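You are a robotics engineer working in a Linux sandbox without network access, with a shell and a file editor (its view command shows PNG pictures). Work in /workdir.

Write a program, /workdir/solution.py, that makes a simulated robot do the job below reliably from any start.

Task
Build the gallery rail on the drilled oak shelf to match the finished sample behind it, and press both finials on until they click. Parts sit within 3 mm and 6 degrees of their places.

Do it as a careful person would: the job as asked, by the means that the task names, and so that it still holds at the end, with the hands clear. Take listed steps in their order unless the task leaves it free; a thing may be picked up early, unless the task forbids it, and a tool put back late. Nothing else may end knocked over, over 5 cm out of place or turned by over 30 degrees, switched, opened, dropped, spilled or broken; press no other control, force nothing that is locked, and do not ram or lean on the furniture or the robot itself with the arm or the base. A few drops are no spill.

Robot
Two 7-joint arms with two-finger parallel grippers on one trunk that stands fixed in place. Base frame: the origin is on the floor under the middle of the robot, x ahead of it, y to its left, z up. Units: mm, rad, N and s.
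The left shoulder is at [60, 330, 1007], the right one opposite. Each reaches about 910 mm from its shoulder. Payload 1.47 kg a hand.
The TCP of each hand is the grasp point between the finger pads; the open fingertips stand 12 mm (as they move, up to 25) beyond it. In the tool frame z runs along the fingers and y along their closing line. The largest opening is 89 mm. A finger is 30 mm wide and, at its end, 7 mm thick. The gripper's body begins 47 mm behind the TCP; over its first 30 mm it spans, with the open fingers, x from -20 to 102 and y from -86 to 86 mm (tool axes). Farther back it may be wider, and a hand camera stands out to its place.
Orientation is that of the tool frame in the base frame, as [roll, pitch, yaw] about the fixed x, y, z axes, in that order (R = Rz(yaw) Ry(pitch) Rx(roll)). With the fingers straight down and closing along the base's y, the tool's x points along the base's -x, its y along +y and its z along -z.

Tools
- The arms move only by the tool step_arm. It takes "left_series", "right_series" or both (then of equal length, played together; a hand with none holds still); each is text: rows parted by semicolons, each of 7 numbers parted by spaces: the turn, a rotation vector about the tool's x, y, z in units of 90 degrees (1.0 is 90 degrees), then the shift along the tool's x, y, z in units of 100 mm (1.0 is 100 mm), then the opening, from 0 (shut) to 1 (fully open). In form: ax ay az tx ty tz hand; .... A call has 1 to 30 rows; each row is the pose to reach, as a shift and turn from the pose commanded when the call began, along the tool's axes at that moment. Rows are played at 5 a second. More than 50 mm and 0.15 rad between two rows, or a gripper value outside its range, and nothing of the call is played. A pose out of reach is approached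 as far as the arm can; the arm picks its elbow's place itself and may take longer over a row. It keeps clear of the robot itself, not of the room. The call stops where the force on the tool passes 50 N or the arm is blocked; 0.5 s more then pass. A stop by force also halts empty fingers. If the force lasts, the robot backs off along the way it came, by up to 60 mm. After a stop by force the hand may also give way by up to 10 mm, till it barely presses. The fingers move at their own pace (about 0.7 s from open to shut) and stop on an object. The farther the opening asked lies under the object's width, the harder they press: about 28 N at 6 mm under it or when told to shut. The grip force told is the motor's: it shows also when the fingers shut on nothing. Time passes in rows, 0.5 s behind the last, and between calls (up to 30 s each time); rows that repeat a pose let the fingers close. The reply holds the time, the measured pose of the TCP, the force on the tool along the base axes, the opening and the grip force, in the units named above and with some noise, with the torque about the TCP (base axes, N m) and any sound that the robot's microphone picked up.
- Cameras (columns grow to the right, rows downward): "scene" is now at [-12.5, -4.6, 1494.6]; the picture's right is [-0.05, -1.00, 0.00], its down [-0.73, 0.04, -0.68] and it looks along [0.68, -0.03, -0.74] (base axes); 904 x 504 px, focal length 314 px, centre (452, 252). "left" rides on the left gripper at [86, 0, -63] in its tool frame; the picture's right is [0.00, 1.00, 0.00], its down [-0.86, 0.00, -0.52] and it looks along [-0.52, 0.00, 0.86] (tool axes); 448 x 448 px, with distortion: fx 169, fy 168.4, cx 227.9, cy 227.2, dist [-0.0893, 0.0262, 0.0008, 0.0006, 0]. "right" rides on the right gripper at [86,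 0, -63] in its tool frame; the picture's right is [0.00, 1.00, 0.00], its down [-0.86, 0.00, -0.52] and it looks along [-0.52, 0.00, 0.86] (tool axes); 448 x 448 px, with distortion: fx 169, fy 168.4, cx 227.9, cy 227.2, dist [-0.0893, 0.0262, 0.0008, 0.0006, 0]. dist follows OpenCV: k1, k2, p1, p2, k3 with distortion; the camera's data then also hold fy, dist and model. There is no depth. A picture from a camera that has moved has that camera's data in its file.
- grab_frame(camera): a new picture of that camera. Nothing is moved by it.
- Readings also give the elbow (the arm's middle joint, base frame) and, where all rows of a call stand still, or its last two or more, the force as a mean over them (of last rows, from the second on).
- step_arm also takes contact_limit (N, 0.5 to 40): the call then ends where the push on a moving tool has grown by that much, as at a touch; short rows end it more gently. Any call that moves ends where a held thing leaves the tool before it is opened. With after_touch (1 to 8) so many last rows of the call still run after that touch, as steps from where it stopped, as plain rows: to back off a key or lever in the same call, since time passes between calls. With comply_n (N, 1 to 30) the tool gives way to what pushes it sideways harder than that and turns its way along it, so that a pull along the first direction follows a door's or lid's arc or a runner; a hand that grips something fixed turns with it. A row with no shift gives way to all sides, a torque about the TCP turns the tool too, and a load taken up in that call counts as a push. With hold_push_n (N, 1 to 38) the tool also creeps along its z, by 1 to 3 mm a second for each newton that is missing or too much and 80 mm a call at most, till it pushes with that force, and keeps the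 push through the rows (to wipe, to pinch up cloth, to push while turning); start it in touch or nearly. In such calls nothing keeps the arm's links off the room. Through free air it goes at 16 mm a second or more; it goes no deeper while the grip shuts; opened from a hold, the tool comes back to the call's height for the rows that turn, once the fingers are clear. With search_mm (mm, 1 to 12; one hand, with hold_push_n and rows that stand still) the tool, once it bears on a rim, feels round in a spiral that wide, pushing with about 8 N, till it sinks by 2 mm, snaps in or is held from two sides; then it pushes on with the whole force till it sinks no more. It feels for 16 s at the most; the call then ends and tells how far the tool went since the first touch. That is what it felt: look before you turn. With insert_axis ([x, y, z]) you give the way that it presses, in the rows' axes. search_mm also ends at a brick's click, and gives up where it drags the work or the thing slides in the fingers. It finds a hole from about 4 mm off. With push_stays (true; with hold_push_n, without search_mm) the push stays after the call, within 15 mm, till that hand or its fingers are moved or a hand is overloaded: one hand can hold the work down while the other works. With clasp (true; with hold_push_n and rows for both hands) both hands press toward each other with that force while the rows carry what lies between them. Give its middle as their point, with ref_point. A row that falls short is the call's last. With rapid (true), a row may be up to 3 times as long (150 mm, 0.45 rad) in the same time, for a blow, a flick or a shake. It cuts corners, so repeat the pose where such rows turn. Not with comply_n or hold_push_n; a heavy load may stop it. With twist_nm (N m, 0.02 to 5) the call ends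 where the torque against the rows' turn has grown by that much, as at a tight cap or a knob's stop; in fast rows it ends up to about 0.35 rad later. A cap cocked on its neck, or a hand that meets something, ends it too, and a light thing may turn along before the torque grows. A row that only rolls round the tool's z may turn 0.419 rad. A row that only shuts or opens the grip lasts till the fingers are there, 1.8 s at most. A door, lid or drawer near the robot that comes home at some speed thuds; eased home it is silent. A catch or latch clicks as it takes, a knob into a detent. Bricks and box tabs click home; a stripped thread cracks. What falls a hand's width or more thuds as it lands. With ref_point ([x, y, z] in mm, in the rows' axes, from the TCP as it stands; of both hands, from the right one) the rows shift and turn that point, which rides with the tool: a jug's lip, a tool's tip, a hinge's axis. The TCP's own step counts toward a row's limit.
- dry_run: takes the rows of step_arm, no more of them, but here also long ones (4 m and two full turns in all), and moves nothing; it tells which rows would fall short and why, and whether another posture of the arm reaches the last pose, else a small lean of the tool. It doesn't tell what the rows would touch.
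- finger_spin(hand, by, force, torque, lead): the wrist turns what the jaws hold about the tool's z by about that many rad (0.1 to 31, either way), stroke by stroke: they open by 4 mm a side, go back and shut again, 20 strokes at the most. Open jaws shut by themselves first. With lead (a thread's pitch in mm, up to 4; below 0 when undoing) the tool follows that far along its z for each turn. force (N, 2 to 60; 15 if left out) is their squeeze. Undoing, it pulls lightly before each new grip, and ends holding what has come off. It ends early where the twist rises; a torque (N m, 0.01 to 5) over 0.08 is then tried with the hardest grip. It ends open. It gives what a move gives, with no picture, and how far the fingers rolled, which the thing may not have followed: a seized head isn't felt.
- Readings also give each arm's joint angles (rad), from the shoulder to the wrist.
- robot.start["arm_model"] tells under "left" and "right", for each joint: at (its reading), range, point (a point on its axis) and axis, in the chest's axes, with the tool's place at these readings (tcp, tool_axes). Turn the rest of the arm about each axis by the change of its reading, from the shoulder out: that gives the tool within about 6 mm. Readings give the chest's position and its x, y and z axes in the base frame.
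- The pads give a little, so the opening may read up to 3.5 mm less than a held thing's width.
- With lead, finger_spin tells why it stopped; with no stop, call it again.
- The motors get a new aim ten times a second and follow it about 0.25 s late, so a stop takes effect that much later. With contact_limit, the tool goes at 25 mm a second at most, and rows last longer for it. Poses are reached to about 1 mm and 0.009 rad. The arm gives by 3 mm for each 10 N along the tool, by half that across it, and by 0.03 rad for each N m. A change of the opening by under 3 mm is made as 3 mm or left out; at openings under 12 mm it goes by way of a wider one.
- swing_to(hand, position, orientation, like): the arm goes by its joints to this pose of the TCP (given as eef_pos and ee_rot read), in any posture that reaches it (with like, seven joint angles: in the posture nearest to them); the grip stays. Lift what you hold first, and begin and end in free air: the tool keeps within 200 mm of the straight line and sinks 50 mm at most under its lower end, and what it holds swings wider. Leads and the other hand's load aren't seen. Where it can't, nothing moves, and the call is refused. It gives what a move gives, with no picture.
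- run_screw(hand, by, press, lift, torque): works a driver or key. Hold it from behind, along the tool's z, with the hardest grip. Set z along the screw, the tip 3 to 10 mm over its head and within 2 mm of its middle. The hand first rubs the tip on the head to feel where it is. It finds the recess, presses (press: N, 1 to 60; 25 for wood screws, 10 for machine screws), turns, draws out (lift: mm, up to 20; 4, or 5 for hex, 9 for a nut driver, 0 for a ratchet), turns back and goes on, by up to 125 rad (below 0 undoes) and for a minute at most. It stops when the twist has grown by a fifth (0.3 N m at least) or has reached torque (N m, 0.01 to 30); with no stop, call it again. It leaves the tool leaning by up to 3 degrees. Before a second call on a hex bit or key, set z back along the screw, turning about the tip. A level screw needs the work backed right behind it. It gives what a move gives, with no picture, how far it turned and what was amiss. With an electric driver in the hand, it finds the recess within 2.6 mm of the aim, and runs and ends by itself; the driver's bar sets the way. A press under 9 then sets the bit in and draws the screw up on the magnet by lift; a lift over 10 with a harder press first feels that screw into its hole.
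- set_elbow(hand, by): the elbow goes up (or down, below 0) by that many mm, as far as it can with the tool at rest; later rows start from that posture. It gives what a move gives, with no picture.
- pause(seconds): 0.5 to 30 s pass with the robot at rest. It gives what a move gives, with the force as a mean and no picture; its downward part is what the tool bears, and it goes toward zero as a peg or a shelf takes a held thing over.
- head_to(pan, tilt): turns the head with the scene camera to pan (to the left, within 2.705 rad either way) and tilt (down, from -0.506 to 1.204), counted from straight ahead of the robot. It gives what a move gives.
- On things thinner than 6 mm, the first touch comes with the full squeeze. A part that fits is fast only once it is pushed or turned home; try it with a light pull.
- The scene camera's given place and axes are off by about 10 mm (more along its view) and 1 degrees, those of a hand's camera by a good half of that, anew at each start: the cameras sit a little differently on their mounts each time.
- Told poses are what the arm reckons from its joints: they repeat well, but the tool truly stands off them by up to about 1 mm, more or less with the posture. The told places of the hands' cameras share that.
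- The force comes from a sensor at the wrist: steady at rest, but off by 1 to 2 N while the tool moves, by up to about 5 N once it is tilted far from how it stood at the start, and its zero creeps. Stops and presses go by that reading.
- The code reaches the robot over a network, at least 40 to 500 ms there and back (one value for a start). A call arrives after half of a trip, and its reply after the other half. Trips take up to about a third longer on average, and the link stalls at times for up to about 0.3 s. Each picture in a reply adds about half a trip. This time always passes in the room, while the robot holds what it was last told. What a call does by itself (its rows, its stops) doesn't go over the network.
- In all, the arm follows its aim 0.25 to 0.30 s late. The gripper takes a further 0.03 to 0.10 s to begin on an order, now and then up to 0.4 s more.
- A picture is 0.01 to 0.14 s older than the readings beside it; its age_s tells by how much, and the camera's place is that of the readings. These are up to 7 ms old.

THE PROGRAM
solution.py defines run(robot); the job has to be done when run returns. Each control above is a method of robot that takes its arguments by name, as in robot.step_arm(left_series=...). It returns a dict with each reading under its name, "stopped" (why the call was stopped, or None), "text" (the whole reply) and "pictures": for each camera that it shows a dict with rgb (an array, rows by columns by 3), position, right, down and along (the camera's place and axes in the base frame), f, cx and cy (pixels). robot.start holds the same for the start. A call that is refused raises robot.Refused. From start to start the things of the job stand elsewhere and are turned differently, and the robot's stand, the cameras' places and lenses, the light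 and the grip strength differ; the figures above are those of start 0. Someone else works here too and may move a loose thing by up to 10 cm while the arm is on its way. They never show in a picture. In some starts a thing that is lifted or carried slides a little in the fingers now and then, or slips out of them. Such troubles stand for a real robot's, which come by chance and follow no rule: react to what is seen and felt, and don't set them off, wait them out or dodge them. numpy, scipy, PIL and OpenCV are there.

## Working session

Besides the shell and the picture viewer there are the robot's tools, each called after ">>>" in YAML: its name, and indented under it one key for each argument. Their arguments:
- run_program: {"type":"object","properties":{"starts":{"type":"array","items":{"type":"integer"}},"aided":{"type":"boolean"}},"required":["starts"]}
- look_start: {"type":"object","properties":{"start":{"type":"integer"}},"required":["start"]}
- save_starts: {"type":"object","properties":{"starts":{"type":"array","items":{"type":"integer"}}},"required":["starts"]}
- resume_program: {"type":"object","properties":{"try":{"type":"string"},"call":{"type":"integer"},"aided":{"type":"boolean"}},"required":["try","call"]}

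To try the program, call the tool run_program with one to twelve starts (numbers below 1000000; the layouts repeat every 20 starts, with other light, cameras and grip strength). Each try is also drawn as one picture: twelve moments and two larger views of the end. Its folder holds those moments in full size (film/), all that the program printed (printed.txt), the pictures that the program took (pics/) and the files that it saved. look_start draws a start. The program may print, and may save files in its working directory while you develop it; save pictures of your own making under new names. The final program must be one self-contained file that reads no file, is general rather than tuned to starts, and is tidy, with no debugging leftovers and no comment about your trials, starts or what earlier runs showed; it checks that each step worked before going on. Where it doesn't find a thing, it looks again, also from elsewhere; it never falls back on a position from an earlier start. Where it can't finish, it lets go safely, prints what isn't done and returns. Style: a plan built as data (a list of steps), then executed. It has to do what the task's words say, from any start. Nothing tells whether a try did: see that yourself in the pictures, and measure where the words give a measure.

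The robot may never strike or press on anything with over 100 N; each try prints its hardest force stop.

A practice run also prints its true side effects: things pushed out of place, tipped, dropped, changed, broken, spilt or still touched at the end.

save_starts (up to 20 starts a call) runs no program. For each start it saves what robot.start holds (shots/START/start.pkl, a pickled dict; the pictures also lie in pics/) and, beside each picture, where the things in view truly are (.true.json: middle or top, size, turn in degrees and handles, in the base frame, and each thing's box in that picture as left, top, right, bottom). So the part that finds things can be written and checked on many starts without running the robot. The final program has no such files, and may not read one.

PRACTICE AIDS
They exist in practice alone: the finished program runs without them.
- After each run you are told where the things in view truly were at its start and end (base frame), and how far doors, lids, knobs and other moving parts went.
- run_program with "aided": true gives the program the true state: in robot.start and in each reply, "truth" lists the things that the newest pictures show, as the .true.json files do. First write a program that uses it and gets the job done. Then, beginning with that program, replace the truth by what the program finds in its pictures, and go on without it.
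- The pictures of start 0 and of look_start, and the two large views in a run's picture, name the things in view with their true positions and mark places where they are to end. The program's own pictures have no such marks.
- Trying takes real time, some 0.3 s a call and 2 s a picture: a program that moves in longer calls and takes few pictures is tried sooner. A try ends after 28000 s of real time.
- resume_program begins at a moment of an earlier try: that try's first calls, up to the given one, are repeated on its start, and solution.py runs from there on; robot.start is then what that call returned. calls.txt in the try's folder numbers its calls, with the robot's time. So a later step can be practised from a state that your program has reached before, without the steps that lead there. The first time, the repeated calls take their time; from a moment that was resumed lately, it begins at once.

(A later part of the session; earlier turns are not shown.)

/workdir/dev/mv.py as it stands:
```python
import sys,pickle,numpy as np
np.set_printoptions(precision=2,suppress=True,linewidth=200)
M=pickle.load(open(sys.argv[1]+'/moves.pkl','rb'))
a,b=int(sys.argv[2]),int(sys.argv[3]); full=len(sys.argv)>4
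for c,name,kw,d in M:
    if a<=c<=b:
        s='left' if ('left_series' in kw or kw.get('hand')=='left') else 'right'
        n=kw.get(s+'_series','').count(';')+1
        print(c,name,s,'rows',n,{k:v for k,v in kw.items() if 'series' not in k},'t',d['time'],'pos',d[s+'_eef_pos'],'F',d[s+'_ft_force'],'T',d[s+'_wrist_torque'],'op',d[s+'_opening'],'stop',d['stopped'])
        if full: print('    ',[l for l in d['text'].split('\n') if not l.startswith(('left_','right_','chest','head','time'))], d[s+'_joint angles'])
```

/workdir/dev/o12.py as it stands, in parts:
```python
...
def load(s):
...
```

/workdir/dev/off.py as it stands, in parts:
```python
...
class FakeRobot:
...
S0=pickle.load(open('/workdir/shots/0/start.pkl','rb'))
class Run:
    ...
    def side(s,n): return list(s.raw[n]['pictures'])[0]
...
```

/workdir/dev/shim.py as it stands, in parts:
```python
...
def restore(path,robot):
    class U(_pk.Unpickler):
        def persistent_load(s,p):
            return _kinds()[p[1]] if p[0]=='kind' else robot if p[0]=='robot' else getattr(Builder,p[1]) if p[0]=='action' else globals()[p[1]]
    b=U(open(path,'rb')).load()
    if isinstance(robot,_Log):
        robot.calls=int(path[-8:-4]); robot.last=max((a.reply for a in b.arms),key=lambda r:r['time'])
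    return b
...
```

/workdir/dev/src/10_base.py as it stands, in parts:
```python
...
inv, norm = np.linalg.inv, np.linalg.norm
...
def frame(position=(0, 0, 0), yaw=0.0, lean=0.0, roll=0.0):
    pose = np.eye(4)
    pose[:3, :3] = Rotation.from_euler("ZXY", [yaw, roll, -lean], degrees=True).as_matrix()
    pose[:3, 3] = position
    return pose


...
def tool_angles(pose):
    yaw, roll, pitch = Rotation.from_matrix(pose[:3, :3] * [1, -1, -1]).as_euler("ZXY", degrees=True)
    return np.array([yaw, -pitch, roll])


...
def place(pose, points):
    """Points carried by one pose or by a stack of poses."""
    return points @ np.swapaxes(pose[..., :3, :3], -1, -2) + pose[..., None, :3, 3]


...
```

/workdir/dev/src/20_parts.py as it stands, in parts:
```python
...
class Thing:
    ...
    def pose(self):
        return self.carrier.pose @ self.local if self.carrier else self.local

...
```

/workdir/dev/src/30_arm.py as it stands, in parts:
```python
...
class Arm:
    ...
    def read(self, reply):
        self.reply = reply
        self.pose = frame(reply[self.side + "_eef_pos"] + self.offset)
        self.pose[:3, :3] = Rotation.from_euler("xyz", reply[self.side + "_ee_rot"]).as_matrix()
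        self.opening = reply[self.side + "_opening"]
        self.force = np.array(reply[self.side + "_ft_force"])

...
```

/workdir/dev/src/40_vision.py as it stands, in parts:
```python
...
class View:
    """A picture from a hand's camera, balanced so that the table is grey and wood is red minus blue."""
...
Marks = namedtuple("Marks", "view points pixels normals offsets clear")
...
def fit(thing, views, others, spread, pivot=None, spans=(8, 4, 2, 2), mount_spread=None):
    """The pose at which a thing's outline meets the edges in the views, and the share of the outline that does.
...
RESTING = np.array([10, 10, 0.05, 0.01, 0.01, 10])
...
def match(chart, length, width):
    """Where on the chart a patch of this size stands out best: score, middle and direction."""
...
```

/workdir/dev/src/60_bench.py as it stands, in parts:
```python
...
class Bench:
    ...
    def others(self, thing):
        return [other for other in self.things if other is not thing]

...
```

View /workdir/dev/v.png

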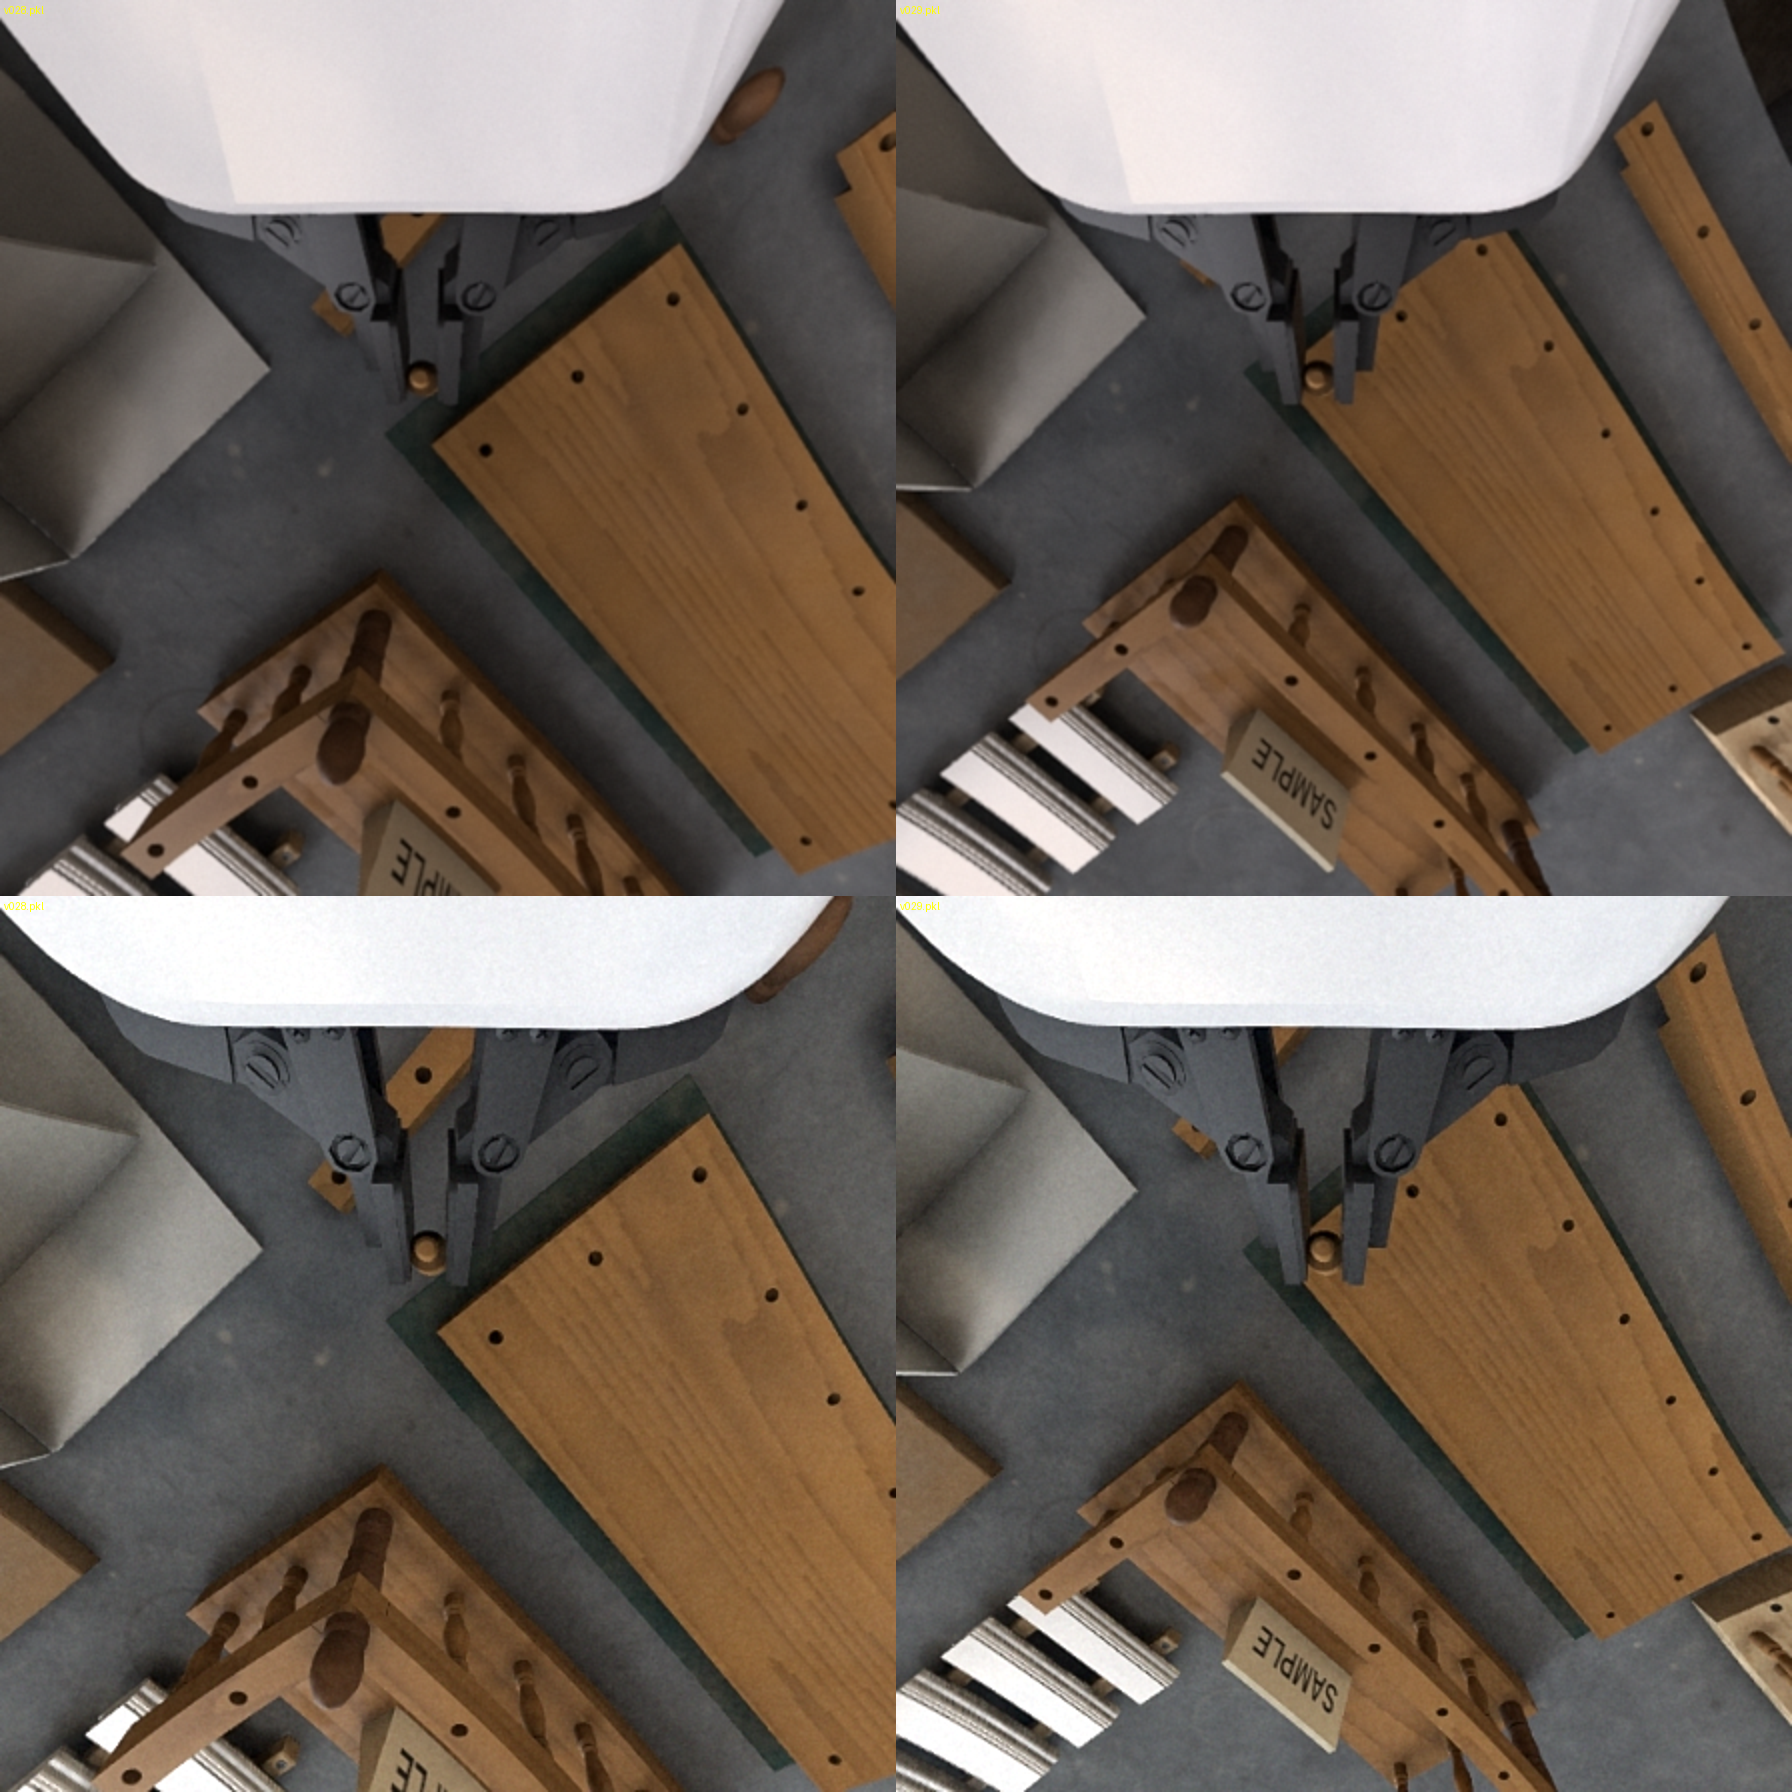

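```bash
cd /workdir; cat > dev/o15.py <<'EOF'
exec(open('/workdir/dev/off.py').read())
import re,os
def loadck(d,c):
    cks=sorted(int(f[-8:-4]) for f in glob.glob(d+'/ck*.pkl'))
    n=max(k for k in cks if k<=c)
    return restore(d+'/ck%04d.pkl'%n,FakeRobot(S0))
def rawview(b,d,n):
    r=pickle.load(open(d+'/v%03d.pkl'%n,'rb')); side=list(r['pictures'])[0]
    a=[x for x in b.arms if x.side==side][0]; a.read(r['state']); return View(a,r['pictures'][side])
def fit_local(thing,views,others,spread,pivot,reach):
    global find_edges
    fe=find_edges
    def fe2(view,th,pose,o,span):
        m=fe(view,th,pose,o,span)
        if m is None: return m
        k=norm(place(pose,m.points)-pivot[:3,3],axis=1)<reach
        return Marks(m.view,*[x[k] for x in m[1:]])
    find_edges=fe2
    try: return fit(thing,views,others,spread,pivot)
    finally: find_edges=fe
if __name__=='__main__':
  for d in sys.argv[1:]:
    L=open(d+'/log.txt').read().split('\n'); goal=None
    for i,l in enumerate(L):
        m=re.match(r'\[c(\d+) v(\d+) t\d+\] (.*)',l)
        if not m: continue
        c,v,t=int(m[1]),int(m[2]),m[3]
        if t.startswith('====='): goal=np.array(t.split('-> [')[1].split(']')[0].split(),float); head=t; seen=False
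        if t.startswith('in hand'): seen=True
        if t.startswith('refresh shelf') and seen:
            seen=False
            b=loadck(d,c); V=rawview(b,d,v-1); V0=rawview(b,d,v-2); sh=b.shelf
            piv=frame((*goal[:2],sh.pose[2,3]+(0 if 'stand' in head else 60))); loc=place(inv(sh.pose),piv[None,:3,3])
            puts=[]
            for l2 in L[i:]:
                if '=====' in l2: break
                if '] put' in l2: puts.append(l2)
            O=b.others(sh)
            base,_=fit(sh,[V],O,RESTING); p0=place(base,loc)[0]
            out=[]
            for name,(p,s) in dict(six=fit(sh,[V],O,np.array([10,10,1,.3,.3,10]),piv),near=fit_local(sh,[V],O,RESTING,piv,130),look6=fit(sh,[V0],O,np.array([10,10,1,.3,.3,10]),piv),looknear=fit_local(sh,[V0],O,RESTING,piv,130)).items():
                out.append('%s %s %.2f'%(name,(place(p,loc)[0]-p0),s))
            to=np.array(puts[-1].split(' to [')[1].split(']')[0].split(),float)[:3] if puts else np.zeros(3)
            print(c,head[6:22],V.arm.side[0],'%3.0f'%tool_angles(V.tool)[1],len(puts),'to',to,' | '.join(out))
EOF
python dev/o15.py runs/022_start0 runs/022_start100 runs/022_start7 runs/022_start14
```

```text
72 stand a spindle  r  43 3 to [-2.14  1.22  0.08] six [0.01 1.84 0.01] 0.94 | near [-0.07  4.98  0.03] 0.63 | look6 [-0.27  2.25 -0.42] 0.99 | looknear [-0.18  2.24  0.01] 0.99
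131 stand a spindle  l  41 1 to [ 0.89 -0.37  0.21] six [ 0.02  0.01 -0.  ] 0.75 | near [ 0.04  0.   -0.  ] 0.70 | look6 [-0.39  0.11  0.26] 0.99 | looknear [-0.35  0.19  0.  ] 0.99
171 stand a post 0.4 l  27 1 to [-0.81  0.45 -0.2 ] six [-0.16 -0.12  0.27] 0.82 | near [-0.16 -0.07 -0.  ] 0.65 | look6 [-1.13  0.55  0.28] 0.99 | looknear [-1.06  0.7   0.  ] 0.99
203 stand a spindle  l  20 1 to [-0.03 -0.17 -0.  ] six [-0.   -0.03  0.04] 0.94 | near [ 0.11 -0.04 -0.01] 0.87 | look6 [ 0.   -0.29  0.17] 0.99 | looknear [ 0.02 -0.25  0.01] 0.99
236 stand a spindle  l  12 1 to [-0.07 -0.41 -0.21] six [ 0.04 -0.19 -0.  ] 0.97 | near [ 0.13 -0.21 -0.02] 0.94 | look6 [-0.04 -0.07  0.27] 0.98 | looknear [-0.03  0.1  -0.01] 0.99
271 stand a spindle  l  12 1 to [ 0.13 -0.34  0.31] six [ 0.01 -0.14  0.16] 0.97 | near [ 0.12 -0.05 -0.03] 0.92 | look6 [-0.04 -0.66  0.22] 0.99 | looknear [-0.01 -0.48 -0.03] 0.99
301 stand a spindle  l  12 1 to [ 0.12 -0.11  0.01] six [ 0.04 -0.02  0.01] 0.98 | near [ 0.06 -0.02  0.01] 0.97 | look6 [-0.33 -0.32 -0.07] 0.98 | looknear [-0.24 -0.31  0.01] 0.98
331 stand a spindle  l  20 1 to [-0.21 -0.52 -0.1 ] six [ 0.02  0.1  -0.11] 0.96 | near [ 0.06  0.11 -0.  ] 0.94 | look6 [-0.54 -0.23 -0.01] 0.84 | looknear [-0.54 -0.23 -0.  ] 0.84
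364 stand a spindle  l  12 1 to [-0.41 -0.45 -0.2 ] six [-0.01 -0.   -0.12] 0.99 | near [-0.01 -0.01  0.  ] 0.99 | look6 [-0.35 -0.07  0.02] 0.99 | looknear [-0.35 -0.06  0.  ] 0.83
400 stand a post 0.0 l  12 1 to [ 0.06 -0.1  -0.2 ] six [ 0.02  0.01 -0.24] 0.94 | near [ 0.13 -0.03  0.01] 0.90 | look6 [-0.07  0.05 -0.32] 0.96 | looknear [-0.01  0.06  0.01] 0.97
442 lay a short rail r  15 1 to [ 0.21 -0.13  0.29] six [ 0.23 -0.2   1.48] 0.93 | near [ 0.16 -0.18 -0.  ] 0.92 | look6 [-0.57  6.04  0.01] 0.92 | looknear [-0.58  6.04 -0.  ] 0.92
462 lay a short rail r  15 1 to [-0.44 -0.39 -0.11] six [ 0.04  0.07 -0.02] 0.95 | near [ 0.06 -0.51  0.  ] 0.86 | look6 [-1.4  -0.47  0.24] 0.99 | looknear [-1.66 -0.5   0.01] 0.64
485 lay a short rail l  15 1 to [ 0.39 -0.66  0.3 ] six [0.13 0.18 0.37] 0.90 | near [ 0.17  0.16 -0.  ] 0.82 | look6 [-0.02 -4.08  0.37] 1.00 | looknear [ 0.01 -4.14 -0.  ] 1.00
505 lay the long rai l  15 1 to [ 0.42 -0.33  0.46] six [-0.26  0.59  0.4 ] 0.99 | near [-0.29 -0.19 -0.  ] 0.99 | look6 [ 0.68 -0.2   0.01] 0.52 | looknear [-0.09 -0.19 -0.  ] 0.00
529 set a finial on  r  10 4 to [-0.65 -1.67  1.62] six [-0.01  0.49  0.  ] 1.00 | near [-0.61  0.46  0.  ] 0.00 | look6 [-0.61  0.46  0.  ] 0.00 | looknear [-0.61  0.46  0.  ] 0.00
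582 set a finial on  l  20 1 to [0.86 0.13 2.94] six [-0.04 -0.53  0.01] 1.00 | near [-1.81 -0.53 -0.  ] 0.00 | look6 [-1.03 -0.29  0.  ] 0.99 | looknear [-1.04 -0.3  -0.  ] 0.99
73 stand a spindle  r  41 2 to [-1.02 -0.99 10.12] six [0.39 1.5  0.24] 0.94 | near [ 0.6   1.26 -0.  ] 0.61 | look6 [ 0.29  1.57 -0.45] 0.98 | looknear [ 0.28  1.53 -0.02] 0.97
77 stand a spindle  r  41 1 to [-0.29  0.06  0.18] six [0.13 0.17 0.13] 0.93 | near [0.29 0.16 0.  ] 0.62 | look6 [ 0.87 -0.   -0.02] 0.99 | looknear [-0.44  1.08  0.  ] 0.00
112 stand a spindle  l  35 1 to [ 0.21  0.13 -0.08] six [ 0.09 -0.26  0.68] 0.87 | near [ 0.02 -0.01 -0.  ] 0.79 | look6 [-0.31 -0.38 -0.08] 0.99 | looknear [-0.41 -0.37 -0.01] 0.99
138 stand a post 0.4 l  28 1 to [-0.68  0.96  0.4 ] six [ 0.18  0.12 -0.31] 0.89 | near [0.36 0.13 0.01] 0.79 | look6 [-0.26  0.3   0.03] 0.99 | looknear [-0.24  0.32  0.01] 0.99
169 stand a spindle  l  20 1 to [-0.4  -0.59 -0.35] six [ 0.01 -0.08 -0.  ] 0.97 | near [ 0.07 -0.07 -0.02] 0.89 | look6 [-0.36  0.13 -0.24] 0.99 | looknear [-0.31  0.21 -0.04] 0.99
200 stand a spindle  l  12 1 to [ 0.14 -0.75 -0.31] six [ 0.01 -0.29  0.11] 0.99 | near [ 0.07 -0.12 -0.06] 0.96 | look6 [-0.06 -0.42  0.02] 0.98 | looknear [-0.01 -0.42 -0.05] 0.97
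228 stand a spindle  l   9 17 to [ 0.96 -0.19  1.39] six [ 0.08  0.13 -0.06] 0.98 | near [0.19 0.02 0.03] 0.95 | look6 [-0.29  0.03  0.42] 0.99 | looknear [-0.32  0.09  0.04] 0.98
357 stand a spindle  l   8 1 to [ 0.96 -0.19  1.39] six [ 0.08  0.13 -0.11] 0.98 | near [ 0.23 -0.06  0.04] 0.95 | look6 [-0.66 -0.07  0.18] 0.99 | looknear [-0.67 -0.1   0.03] 0.99
390 stand a spindle  l  12 1 to [-0.17 -0.05  0.01] six [ 0.03 -0.1   0.21] 0.98 | near [-0.02  0.02 -0.01] 0.97 | look6 [-0.63 -0.41  0.22] 0.97 | looknear [-0.58 -0.28 -0.  ] 0.98
419 stand a spindle  l  20 1 to [-0.77 -0.98 -0.1 ] six [ 0.07 -0.01  0.1 ] 0.92 | near [ 0.06 -0.01 -0.  ] 0.88 | look6 [-0.82  0.26  0.09] 1.00 | looknear [-0.88  0.24 -0.  ] 1.00
454 stand a spindle  l  12 11 to [-6.28 -8.92  3.78] six [ 0.03 -0.    0.15] 0.91 | near [-0. -0. -0.] 0.86 | look6 [ 0.18 -0.39  0.03] 1.00 | looknear [ 0.18 -0.41  0.  ] 1.00
584 stand a post 0.0 l  13 1 to [-0.79 -0.06  0.41] six [-0.    0.01  0.04] 0.95 | near [-0.02  0.01 -0.  ] 0.93 | look6 [-0.39  0.11 -0.12] 1.00 | looknear [-0.29  0.15 -0.  ] 1.00
625 lay a short rail r  15 1 to [ 1.01  0.28 -0.09] six [ 0.06 -0.17  0.11] 0.91 | near [ 0.9  -0.66 -0.  ] 0.86 | look6 [-0.19  3.89 -0.  ] 0.36 | looknear [-0.19  3.89 -0.  ] 0.36
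75 stand a post 2.5 l   6 1 to [-0.52 -0.52  0.19] six [-0.16  0.06  0.14] 0.94 | near [-0.08  0.18 -0.04] 0.87 | look6 [-0.71 -0.22  0.18] 0.99 | looknear [-0.75 -0.24 -0.05] 0.99
116 stand a post 0.2 r  28 1 to [ 0.33  0.27 -0.  ] six [-0.15 -0.03 -0.24] 0.82 | near [ 0.   -0.02  0.02] 0.70 | look6 [ 0.02 -0.23 -0.12] 1.00 | looknear [ 0.06 -0.31  0.02] 0.99
152 stand a spindle  l  34 1 to [-0.4   0.75 -0.  ] six [ 0.17  0.06 -0.11] 0.87 | near [0.1  0.12 0.01] 0.67 | look6 [-0.12 -0.02  0.09] 0.93 | looknear [-0.13  0.03  0.01] 0.83
195 stand a spindle  r  44 1 to [-0.3  -0.48  0.3 ] six [ 0.12  0.17 -0.42] 0.87 | near [0.07 0.01 0.02] 0.73 | look6 [ 0.13 -0.23  0.18] 0.99 | looknear [ 0.08 -0.    0.03] 1.00
240 stand a spindle  r  41 1 to [ 0.25 -0.37 -0.1 ] six [-0.1   0.04 -0.61] 0.89 | near [-0.09  0.18  0.04] 0.80 | look6 [-0.37 -0.5  -0.56] 0.99 | looknear [-1.08 -0.29  0.04] 0.98
267 stand a spindle  l  35 1 to [ 0.08 -0.42  0.13] six [ 0.01 -0.14  0.06] 0.91 | near [ 0.02 -0.14 -0.  ] 0.84 | look6 [-0.32 -0.17 -0.18] 0.96 | looknear [-0.28 -0.06 -0.  ] 0.79
300 stand a spindle  l  27 1 to [ 0.06 -0.04  0.  ] six [0.05 0.09 0.09] 0.92 | near [ 1.04  0.19 -0.02] 0.88 | look6 [-0.48  0.14 -0.01] 0.89 | looknear [-0.48  0.12 -0.03] 0.76
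335 stand a spindle  l  20 1 to [-0.64 -1.19 -0.24] six [-0.01 -0.   -0.01] 0.94 | near [ 0.15 -0.01  0.  ] 0.91 | look6 [-0.39 -0.12  0.08] 0.94 | looknear [-0.45 -0.15  0.  ] 0.95
370 stand a post 0.1 l  12 1 to [ 0.14  0.37 -0.1 ] six [-0.   -0.01  0.01] 0.82 | near [-0.01 -0.01  0.  ] 0.65 | look6 [-0.42  0.08  0.02] 0.95 | looknear [-0.43  0.04  0.  ] 0.88
396 stand a spindle  l  12 1 to [-0.37  0.14 -0.25] six [ 0.06 -0.01 -0.22] 0.91 | near [ 0.13 -0.05  0.02] 0.89 | look6 [-0.25 -0.16  0.26] 0.95 | looknear [-0.27 -0.18  0.03] 0.95
430 stand a spindle  l  12 1 to [-0.44 -0.51 -0.19] six [-0.06 -0.03 -0.21] 0.92 | near [-0.04  0.    0.  ] 0.88 | look6 [-0.35 -0.38  0.15] 0.95 | looknear [-0.33 -0.42  0.01] 0.94
464 lay a short rail r  15 1 to [ 0.23  0.08 -0.03] six [ 0.28 -0.31  0.19] 0.94 | near [-0.04  0.22 -0.  ] 0.88 | look6 [ 0.52  0.25 -0.01] 0.00 | looknear [ 0.52  0.25 -0.01] 0.00
485 lay a short rail l   0 1 to [-0.29  0.4   0.34] six [ 0.13 -0.28  0.  ] 0.82 | near [ 3.78  0.97 -0.  ] 0.77 | look6 [ 0.29 -3.09  0.  ] 0.72 | looknear [ 0.52 -3.05 -0.  ] 0.00
```

```bash
cd /workdir; python dev/mv.py runs/022_start100 103 116 | cut -c1-260; grep -h "" runs/022_start100/printed.txt | head; grep -l "left the tool" runs/0*/log.txt | while read f; do echo $f; grep -B3 "left the tool" $f | cut -c1-170; done | head -120
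```

```text
103 step_arm right rows 1 {} t 183.9 pos [792.8, -206.1, 822.3] F [1.0, 0.3, 2.4] T [0.01, -0.07, -0.02] op 12.8 stop None
104 step_arm right rows 16 {'contact_limit': 2} t 185.1 pos [792.6, -206.1, 822.3] F [0.2, 0.0, 1.7] T [0.01, -0.02, -0.02] op 12.8 stop stopped in row 3 (right hand): the force on the tool changed by as much as was asked; the commanded pose now lies on the ro
105 step_arm right rows 3 {} t 186.3 pos [792.7, -206.1, 822.3] F [-1.1, -0.2, 3.3] T [0.02, 0.01, -0.01] op 12.8 stop None
106 step_arm right rows 1 {} t 187.1 pos [791.9, -206.2, 822.5] F [1.3, 0.1, 2.5] T [0.01, -0.02, 0.0] op 12.8 stop None
107 step_arm right rows 1 {} t 188.0 pos [791.6, -206.3, 827.1] F [-0.1, -0.4, -0.2] T [0.06, -0.02, 0.01] op 12.8 stop None
108 step_arm right rows 1 {} t 188.8 pos [792.8, -203.6, 826.1] F [0.1, 0.3, 0.1] T [-0.04, 0.03, -0.01] op 12.8 stop None
109 step_arm right rows 2 {} t 189.8 pos [792.5, -203.3, 826.2] F [0.0, 0.0, -0.1] T [0.0, 0.0, -0.01] op 5.9 stop None
110 step_arm right rows 3 {} t 190.3 pos [792.6, -203.3, 826.4] F [-0.2, 0.1, 0.0] T [-0.01, -0.02, -0.04] op 0.0 stop stopped in row 1 (right hand): the held thing left the tool; the commanded pose is now the measured one
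111 step_arm right rows 4 {} t 191.9 pos [792.6, -203.4, 826.4] F [-0.1, 0.1, 0.1] T [-0.02, 0.0, -0.02] op 16.1 stop None
112 step_arm right rows 2 {} t 192.9 pos [792.2, -203.9, 876.4] F [-0.1, 0.0, -0.5] T [0.04, -0.03, 0.0] op 16.1 stop None
113 step_arm right rows 2 {} t 193.9 pos [792.3, -203.1, 924.1] F [0.0, -0.3, 0.3] T [0.01, 0.03, 0.01] op 16.1 stop None
114 swing_to right rows 1 {'hand': 'right', 'position': [430.1, -450.0, 987.1], 'orientation': [3.141592653589793, 0, 0], 'like': [-0.3, -0.3, 0.0, 2.3, 0.0, 1.1, -0.3]} t 196.2 pos [429.5, -450.0, 987.3] F [0.0, 0.0, 0.2] T [0.01, 0.0, 0.0] op 16.1 stop None
Mishap: the spindle slipped out of the fingers.
Traceback (most recent call last):
  File "solution.py", line 1608, in run
    builder.build(make_plan(builder))
    ~~~~~~~~~~~~~^^^^^^^^^^^^^^^^^^^^
  File "solution.py", line 1487, in build
runs/017_start100/log.txt
[c66 v15 t106] route 1.60 left spindle [725.12 263.55 780.98] [50.27 41.    0.01] grip [-10.55 -12.59  51.9 ] -> [ 745.15 -189.82  784.13] [-49.86  41.13   0.14] final
[c70 v16 t114] refresh rack [-1.26  1.14  0.03  0.    0.   -0.37] 0.94
[c75 v16 t121] gripped 12.80 [ 0.  -0.1  0.5] [ 0.29  0.39 -0.14 -0.02 -0.1  -0.1 ]
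[c77 v16 t124]    STOP stopped in row 7 (left hand): the held thing left the tool; the commanded pose is now the 
runs/017_start14/log.txt
[c30 v12 t50] route 2.51 left post [675.54 407.19 788.64] [60.14  5.01 -0.  ] grip [-1.09 -1.9  49.  ] -> [675.7  169.15 791.16] [-19.53   5.06  -0.04] relay
[c34 v13 t62] refresh rack [ 0.27 -0.1  -0.01 -0.   -0.   -0.08] 0.94
[c39 v13 t70] gripped 19.20 [ 0.  -0.4  0.2] [-0.17 -0.17  0.42 -0.02  0.09 -0.15]
[c41 v13 t73]    STOP stopped in row 4 (left hand): the held thing left the tool; the commanded pose is now the 
runs/017_start2/log.txt
[c416 v42 t695] route 0.05 right short rail [ 710.03 -292.08  746.24] [ 7.72 15.03  0.  ] grip [ 3.51  0.   30.12] -> [745.83 -90.63 813.45] [ 0.14 15.04  0.08] final
[c420 v43 t703] refresh short rail [-0.33  0.09 -0.22  0.   -0.01  0.04] 0.99
[c424 v43 t709] gripped 20.00 [ 0.  -0.5  0. ] [-0.21  0.18 -0.86 -0.17 -0.09 -0.15]
[c425 v43 t711]    STOP stopped in row 3 (right hand): the held thing left the tool; the commanded pose is now the
[c425 v43 t711] TROUBLE the short rail slipped out of the fingers
[c426 v43 t712]    STOP stopped in row 1 (right hand): the held thing left the tool; the commanded pose is now the
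runs/017_start7/log.txt
[c30 v12 t57] route 1.44 right spindle [676.25 262.75 780.74] [60. 41.  0.] grip [ -8.21 -14.23  51.9 ] -> [ 759.14 -233.37  784.39] [44.23 41.03 -0.11] final
[c32 v13 t67] refresh rack [-0.53  0.69  0.03  0.   -0.   -0.08] 0.97
[c36 v13 t74] gripped 13.00 [ 0.5  0.7 -0.2] [-0.99  0.59  1.37 -0.21  0.02 -0.14]
[c38 v13 t79]    STOP stopped in row 12 (right hand): the held thing left the tool; the commanded pose is now th
runs/020_start10/log.txt
[c515 v6 t824] press [-46.95  -0.06  20.01] -23.00 [ 1.13  0.45 -1.88] [-1.3 -0.8 19.3] 13.70
[c516 v6 t826]    extra {'heard': 'snap'}
[c516 v6 t826] press [-46.95  -0.06  20.01] -26.00 [ 0.93 -0.05 -2.88] [-1.9 -0.7 21.7] 13.30
[c517 v6 t827]    STOP stopped in row 6 (right hand): the held thing left the tool; the commanded pose is now the
runs/021_start21/log.txt
[c256 v28 t426] refresh rack [ 0.35  0.19 -0.04 -0.   -0.   -0.  ] 0.98
[c260 v28 t433] gripped 12.80 [0.4 0.4 1.1] [-0.2   0.42 -0.38 -0.1  -0.2   0.04]
[c262 v28 t437]    extra {'heard': 'thud'}
[c262 v28 t437]    STOP stopped in row 10 (left hand): the held thing left the tool; the commanded pose is now the
--
[c375 v41 t624] refresh short rail [-0.82 -0.01 -0.72  0.   -0.03 -0.04] 0.97
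[c379 v41 t631] gripped 20.00 [1.2 0.9 1.1] [-0.07 -0.74 -0.38  0.11  0.2  -0.1 ]
[c381 v41 t635]    extra {'heard': 'thud'}
[c381 v41 t635]    STOP stopped in row 7 (right hand): the held thing left the tool; the commanded pose is now the
runs/021_start26/log.txt
[c152 v24 t232] route 0.11 left spindle [724.22 384.75 781.37] [49.99 11.99 -0.  ] grip [-3.35 -3.99 57.5 ] -> [683.18 -68.29 784.24] [-30.1   11.94  -0.03] final
[c154 v25 t237] refresh rack [ 0.01 -0.32  0.01 -0.    0.   -0.11] 0.98
[c158 v25 t242] gripped 12.80 [0.1 0.7 0.2] [-0.19 -0.21  0.03  0.08  0.1   0.08]
[c160 v25 t245]    STOP stopped in row 6 (left hand): the held thing left the tool; the commanded pose is now the 
--
[c224 v33 t340] in hand [0.16 0.17 0.1  0.31 0.43 0.06] 0.98 at [ 0. 24.  0.]
[c224 v33 t340] in hand [-0.05  0.14  0.26  0.32  0.66  0.07] 0.98 at [ 0. 24.  0.]
[c226 v34 t342] refresh shelf [-0.15 -0.11  0.01 -0.    0.    0.01] 0.97
[c227 v34 t342]    STOP stopped in row 1 (left hand): the held thing left the tool; the commanded pose is now the 
runs/021_start33/log.txt
[c30 v12 t61] route 2.20 left spindle [724.23 312.64 781.97] [49.93 12.    0.  ] grip [-3.35 -3.99 57.5 ] -> [683.15   4.09 784.52] [-30.02  12.16   0.06] relay
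[c34 v13 t75] refresh rack [ 0.05 -0.04 -0.01 -0.    0.    0.12] 0.96
[c40 v13 t86] gripped 12.80 [0.1 0.2 0.4] [ 0.29 -0.2  -0.08 -0.02 -0.03  0.25]
[c42 v13 t91]    STOP stopped in row 14 (left hand): the held thing left the tool; the commanded pose is now the
--
[c187 v25 t347] route 0.12 left spindle [676.45 349.55 781.9 ] [49.98 12.    0.  ] grip [-3.35 -3.99 57.5 ] -> [683.18  75.93 784.57] [-19.99  12.15   0.04] final
[c189 v26 t351] refresh rack [-0.47  0.29 -0.04 -0.   -0.    0.12] 0.97
[c193 v26 t358] gripped 12.80 [-0.2  0.4  0.5] [-0.96 -0.45 -0.46 -0.11 -0.08  0.08]
[c195 v26 t362]    STOP stopped in row 7 (left hand): the held thing left the tool; the commanded pose is now the 
runs/022_start0/log.txt
[c565 v86 t874] press [10.37 -0.02 -0.01] -17.00 [ 1.63  0.47 -1.7 ] [-1.1 -0.4 20.2] 11.20
[c566 v86 t875]    extra {'heard': 'snap'}
[c566 v86 t875] press [10.37 -0.02 -0.01] -20.00 [ 1.53  0.47 -2.4 ] [-1.3 -0.5 23.2] 10.90
[c567 v86 t877]    STOP stopped in row 3 (right hand): the held thing left the tool; the commanded pose is now the
runs/022_start100/log.txt
[c102 v30 t183]    sink -4.20 [-1.2 -0.4  3. ] [0.06, 0.04, 0.03]
[c105 v30 t186]    sink -4.30 [-1.7 -0.4  3. ] [0.02, 0.01, -0.01]
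[c106 v30 t187] put [2. 0.] from [ 1.79  0.47 13.87  0.03  0.07  0.05] to [-1.02 -0.99 10.12  0.11 -0.14  0.1 ] 12.80 True
[c110 v30 t190]    STOP stopped in row 1 (right hand): the held thing left the tool; the commanded pose is now the
```

```bash
cd /workdir; python dev/mv.py runs/022_start7 636 644 | cut -c1-330; echo; cut -c1-200 runs/022_start14/log.txt | grep -v "   sink" | tail -22; python dev/mv.py runs/022_start14 478 500 full | cut -c1-300 | tail -40
```

```text
636 step_arm right rows 8 {} t 1046.1 pos [657.6, -296.4, 844.5] F [-0.5, 1.3, -0.5] T [-0.21, -0.07, -0.01] op 88.9 stop None
638 step_arm right rows 3 {} t 1048.4 pos [657.6, -296.6, 844.4] F [-0.6, 1.4, -0.3] T [-0.23, -0.08, -0.01] op 36.0 stop None
639 step_arm right rows 4 {} t 1050.0 pos [658.5, -296.8, 790.7] F [-0.5, 1.1, -0.3] T [-0.19, -0.08, 0.0] op 36.0 stop None
640 step_arm right rows 1 {} t 1051.0 pos [658.4, -296.9, 782.9] F [-0.4, 1.2, 0.1] T [-0.21, -0.07, -0.01] op 36.0 stop None
641 step_arm right rows 4 {'contact_limit': 6} t 1052.5 pos [659.3, -297.6, 779.5] F [-0.8, 1.1, -0.2] T [-0.21, -0.11, -0.01] op 36.0 stop stopped in row 4 (right hand): the force on the tool changed by as much as was asked; the commanded pose now lies on the row's line, as far along as the tool got
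642 step_arm right rows 4 {} t 1054.1 pos [658.5, -297.3, 779.6] F [-0.7, 1.2, -0.2] T [-0.19, -0.1, -0.01] op 36.0 stop None
643 step_arm right rows 2 {} t 1055.3 pos [658.2, -297.2, 830.0] F [-0.9, 1.3, -0.5] T [-0.23, -0.12, 0.0] op 36.0 stop None
644 step_arm right rows 3 {} t 1056.9 pos [658.3, -297.2, 925.7] F [-0.7, 1.1, -0.5] T [-0.19, -0.1, 0.0] op 36.0 stop None

[c450 v71 t715] ===== lay a short rail 4.38 right [ 749.31 -308.72  746.76] [-2.39 15.04  0.  ] grip [-36.49   0.    30.12] 36.00 -> [736.28  70.77 767.59] [10.27 15.01 -0.02]
[c454 v72 t726] refresh short rail [-0.54  0.08 -0.86 -0.   -0.01  0.09] 0.95
[c459 v72 t734] gripped 20.00 [ 0.2 -0.4 -0.2] [-0.53  0.04  0.21  0.12 -0.04 -0.12]
[c462 v73 t742] in hand [ 0.18  0.04  0.29 -0.11  0.18  0.11] 0.97 at [616.71 214.14 778.46]
[c462 v73 t742] in hand [ 0.17  0.03  0.3  -0.12  0.19  0.12] 0.97 at [616.71 214.14 778.46]
[c464 v74 t746] refresh shelf [-0.47 -0.19  0.    0.    0.    0.07] 0.99
[c468 v74 t752] put [0. 0.] from [-0.5  -0.32  2.68 -0.12  0.17 -0.13] to [ 0.23  0.08 -0.03 -0.06 -0.11 -0.17] 20.00 True
[c470 v74 t756] ===== lay a short rail 2.19 left [735.74  70.54 767.6 ] [-169.66   -0.01    0.01] grip [-10.     0.    27.09] 36.00 -> [734.06 180.03 813.57] [10.34  0.01 -0.01]
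[c474 v75 t770] refresh shelf [ 0.57  0.39  0.   -0.    0.   -0.1 ] 0.99
[c474 v75 t770] refresh short rail [ 0.07 -0.09  0.38  0.   -0.02 -0.05] 0.87
[c479 v75 t777] gripped 20.00 [ 0.  -0.8  0.1] [ 0.61  0.28  0.27 -0.05  0.14 -0.1 ]
[c483 v76 t786] in hand [-0.22  0.37 -0.06 -0.05  0.07  0.09] 0.93 at [734.42 228.58 781.97]
[c483 v76 t786] in hand [-0.27  0.38 -0.01 -0.05  0.04  0.08] 0.93 at [734.42 228.58 781.97]
[c485 v77 t789] refresh shelf [-0.58 -0.22  0.    0.    0.    0.2 ] 0.99
[c491 v77 t801] put [0. 0.] from [ 0.01  0.37 28.24  0.08  0.09  0.21] to [-0.29  0.4   0.34  0.08  0.09  0.09] 20.00 True
[c495 v78 t805] after 0.57
[c495 v78 t805] ===== lay a short rail 5.06 right [ 724.92 -375.26  746.76] [ -1.27 -14.96   0.  ] grip [-23.51   0.    30.12] 36.00 -> [761.71 -70.96 767.64] [-169.56  -15.01    0.01]
[c499 v79 t814] refresh short rail [-0.7  -0.42  0.3  -0.   -0.03 -0.07] 0.98
[c504 v79 t822] gripped 20.00 [ 0.4 -0.4  0. ] [-0.81  1.    0.25 -0.2  -0.08  0.03]
[c507 v80 t830] in hand [ 0.29  1.2  -0.12  0.02  0.1   0.03] 0.78 at [ 748.98 -275.59  758.91]
[c507 v80 t830] in hand [ 0.3   1.19 -0.12  0.03  0.1   0.03] 0.80 at [ 748.98 -275.59  758.91]
[c508 v80 t834] TROUBLE the right arm did not get where it was sent
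478 step_arm left rows 4 {'contact_limit': 6} t 775.7 pos [726.1, 69.2, 788.0] F [0.1, -0.7, 0.1] T [0.09, 0.05, 0.0] op 35.6 stop None
     ["left joints allow a turn about the tool's z of: [0.698, -5.76]"] [0.237, 1.199, 0.365, 0.717, -0.354, 1.269, -2.477]
479 step_arm left rows 4 {} t 777.3 pos [726.0, 69.3, 787.8] F [0.0, -0.8, 0.1] T [0.1, 0.04, 0.0] op 20.0 stop None
     ["left joints allow a turn about the tool's z of: [0.698, -5.76]"] [0.237, 1.199, 0.365, 0.717, -0.354, 1.271, -2.477]
480 step_arm left rows 2 {} t 778.3 pos [725.6, 69.5, 801.7] F [0.3, -0.7, -0.4] T [0.09, 0.08, -0.01] op 20.0 stop None
     ["left joints allow a turn about the tool's z of: [0.524, -5.76]"] [0.237, 1.182, 0.367, 0.709, -0.351, 1.295, -2.48]
481 step_arm left rows 30 {} t 785.1 pos [746.5, 230.2, 807.4] F [0.3, -0.6, 1.6] T [0.08, 0.06, -0.01] op 20.0 stop None
     ["left joints allow a turn about the tool's z of: [3.665, -2.967]"] [0.199, 0.974, -0.098, 1.042, 0.093, 1.115, 0.283]
482 step_arm left rows 1 {} t 785.9 pos [744.9, 230.2, 801.8] F [0.2, -0.2, -0.1] T [0.02, 0.06, 0.0] op 20.0 stop None
     ["left joints allow a turn about the tool's z of: [3.665, -2.967]"] [0.199, 0.983, -0.098, 1.035, 0.091, 1.122, 0.284]
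484 step_arm left rows 10 {} t 788.7 pos [744.8, 182.5, 887.8] F [0.2, -0.6, 0.0] T [0.07, 0.06, 0.0] op 20.0 stop None
     ["left joints allow a turn about the tool's z of: [3.665, -2.793]"] [0.251, 0.979, -0.093, 0.794, 0.079, 1.367, 0.363]
486 step_arm left rows 1 {} t 789.8 pos [743.7, 182.5, 860.6] F [0.2, -0.3, -0.6] T [0.04, 0.07, 0.0] op 20.0 stop None
     ["left joints allow a turn about the tool's z of: [3.665, -2.793]"] [0.257, 0.977, -0.093, 0.876, 0.08, 1.288, 0.368]
487 step_arm left rows 2 {} t 790.8 pos [744.5, 182.7, 861.2] F [0.4, -0.8, -0.1] T [0.11, 0.09, -0.01] op 20.0 stop None
     ["left joints allow a turn about the tool's z of: [3.665, -2.793]"] [0.255, 0.979, -0.093, 0.871, 0.08, 1.29, 0.368]
488 step_arm left rows 2 {} t 792.0 pos [744.4, 181.9, 861.6] F [0.3, -0.4, -0.1] T [0.06, 0.09, -0.01] op 20.0 stop None
     ["left joints allow a turn about the tool's z of: [3.665, -2.793]"] [0.257, 0.981, -0.093, 0.866, 0.08, 1.292, 0.37]
489 step_arm left rows 3 {} t 793.2 pos [744.4, 182.1, 861.4] F [0.3, -0.3, -0.1] T [0.04, 0.08, -0.01] op 20.0 stop None
     ["left joints allow a turn about the tool's z of: [3.665, -2.793]"] [0.255, 0.981, -0.093, 0.866, 0.08, 1.292, 0.37]
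490 step_arm left rows 30 {'contact_limit': 2} t 799.7 pos [744.5, 181.8, 833.8] F [0.2, -0.4, 0.5] T [0.08, 0.09, -0.01] op 20.0 stop stopped in row 30 (left hand): the force on the tool changed by as much as was asked; the commanded pose now lies on the row's line, as far along as the tool got
     ["left joints allow a turn about the tool's z of: [3.665, -2.793]", "stopped in row 30 (left hand): the force on the tool changed by as much as was asked; the commanded pose now lies on the row's line, as far along as the tool got"] [0.257, 1.002, -0.091, 0.909, 0.082, 1.23, 0.368]
491 step_arm left rows 3 {} t 800.9 pos [744.7, 181.9, 833.7] F [0.2, -0.3, 2.8] T [0.08, 0.16, -0.02] op 20.0 stop None
     ["left joints allow a turn about the tool's z of: [3.665, -2.793]"] [0.257, 1.004, -0.091, 0.908, 0.082, 1.23, 0.368]
492 step_arm left rows 4 {} t 802.6 pos [744.9, 181.8, 831.9] F [0.3, -0.7, -0.2] T [0.1, 0.08, 0.0] op 35.6 stop None
     ["left joints allow a turn about the tool's z of: [3.665, -2.793]"] [0.257, 1.004, -0.089, 0.911, 0.082, 1.227, 0.368]
493 step_arm left rows 1 {} t 803.4 pos [744.4, 182.4, 875.2] F [0.1, -0.3, -1.1] T [0.04, 0.06, 0.0] op 35.6 stop None
     ["left joints allow a turn about the tool's z of: [3.665, -2.793]"] [0.251, 0.983, -0.091, 0.826, 0.079, 1.335, 0.372]
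494 step_arm left rows 4 {} t 805.2 pos [744.7, 182.4, 876.8] F [0.1, -0.6, 0.1] T [0.08, 0.06, 0.0] op 88.8 stop None
     ["left joints allow a turn about the tool's z of: [3.665, -2.793]"] [0.251, 0.977, -0.091, 0.829, 0.079, 1.332, 0.37]
496 step_arm left rows 2 {} t 807.8 pos [744.4, 182.4, 924.7] F [0.2, -0.5, 0.1] T [0.06, 0.07, 0.0] op 88.8 stop None
     ["left joints allow a turn about the tool's z of: [3.491, -2.793]"] [0.243, 1.005, -0.087, 0.642, 0.075, 1.491, 0.377]
497 swing_to left rows 1 {'hand': 'left', 'position': [430.0, 450.0, 987.2], 'orientation': [3.141592653589793, 0, 0], 'like': [-0.3, -0.3, 0.0, 2.3, 0.0, 1.1, -0.3]} t 810.5 pos [429.6, 450.1, 987.7] F [0.4, -0.3, 0.2] T [0.04, 0.09, 0.0] op 88.8 stop None
     [] [-0.283, -0.286, -0.028, 2.276, -0.009, 1.15, -0.3]
498 step_arm right rows 14 {} t 814.4 pos [700.5, -374.3, 824.3] F [-0.1, -0.5, -0.5] T [0.05, 0.01, -0.03] op 88.8 stop None
     ["right joints allow a turn about the tool's z of: [3.316, -3.142]"] [-0.079, 1.066, 0.037, 0.785, -0.044, 1.552, -0.026]
500 step_arm right rows 3 {} t 816.1 pos [700.6, -374.3, 824.5] F [0.0, -0.7, -0.4] T [0.08, 0.02, -0.03] op 35.6 stop None
     ["right joints allow a turn about the tool's z of: [3.316, -3.142]"] [-0.079, 1.066, 0.037, 0.785, -0.044, 1.552, -0.026]
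```

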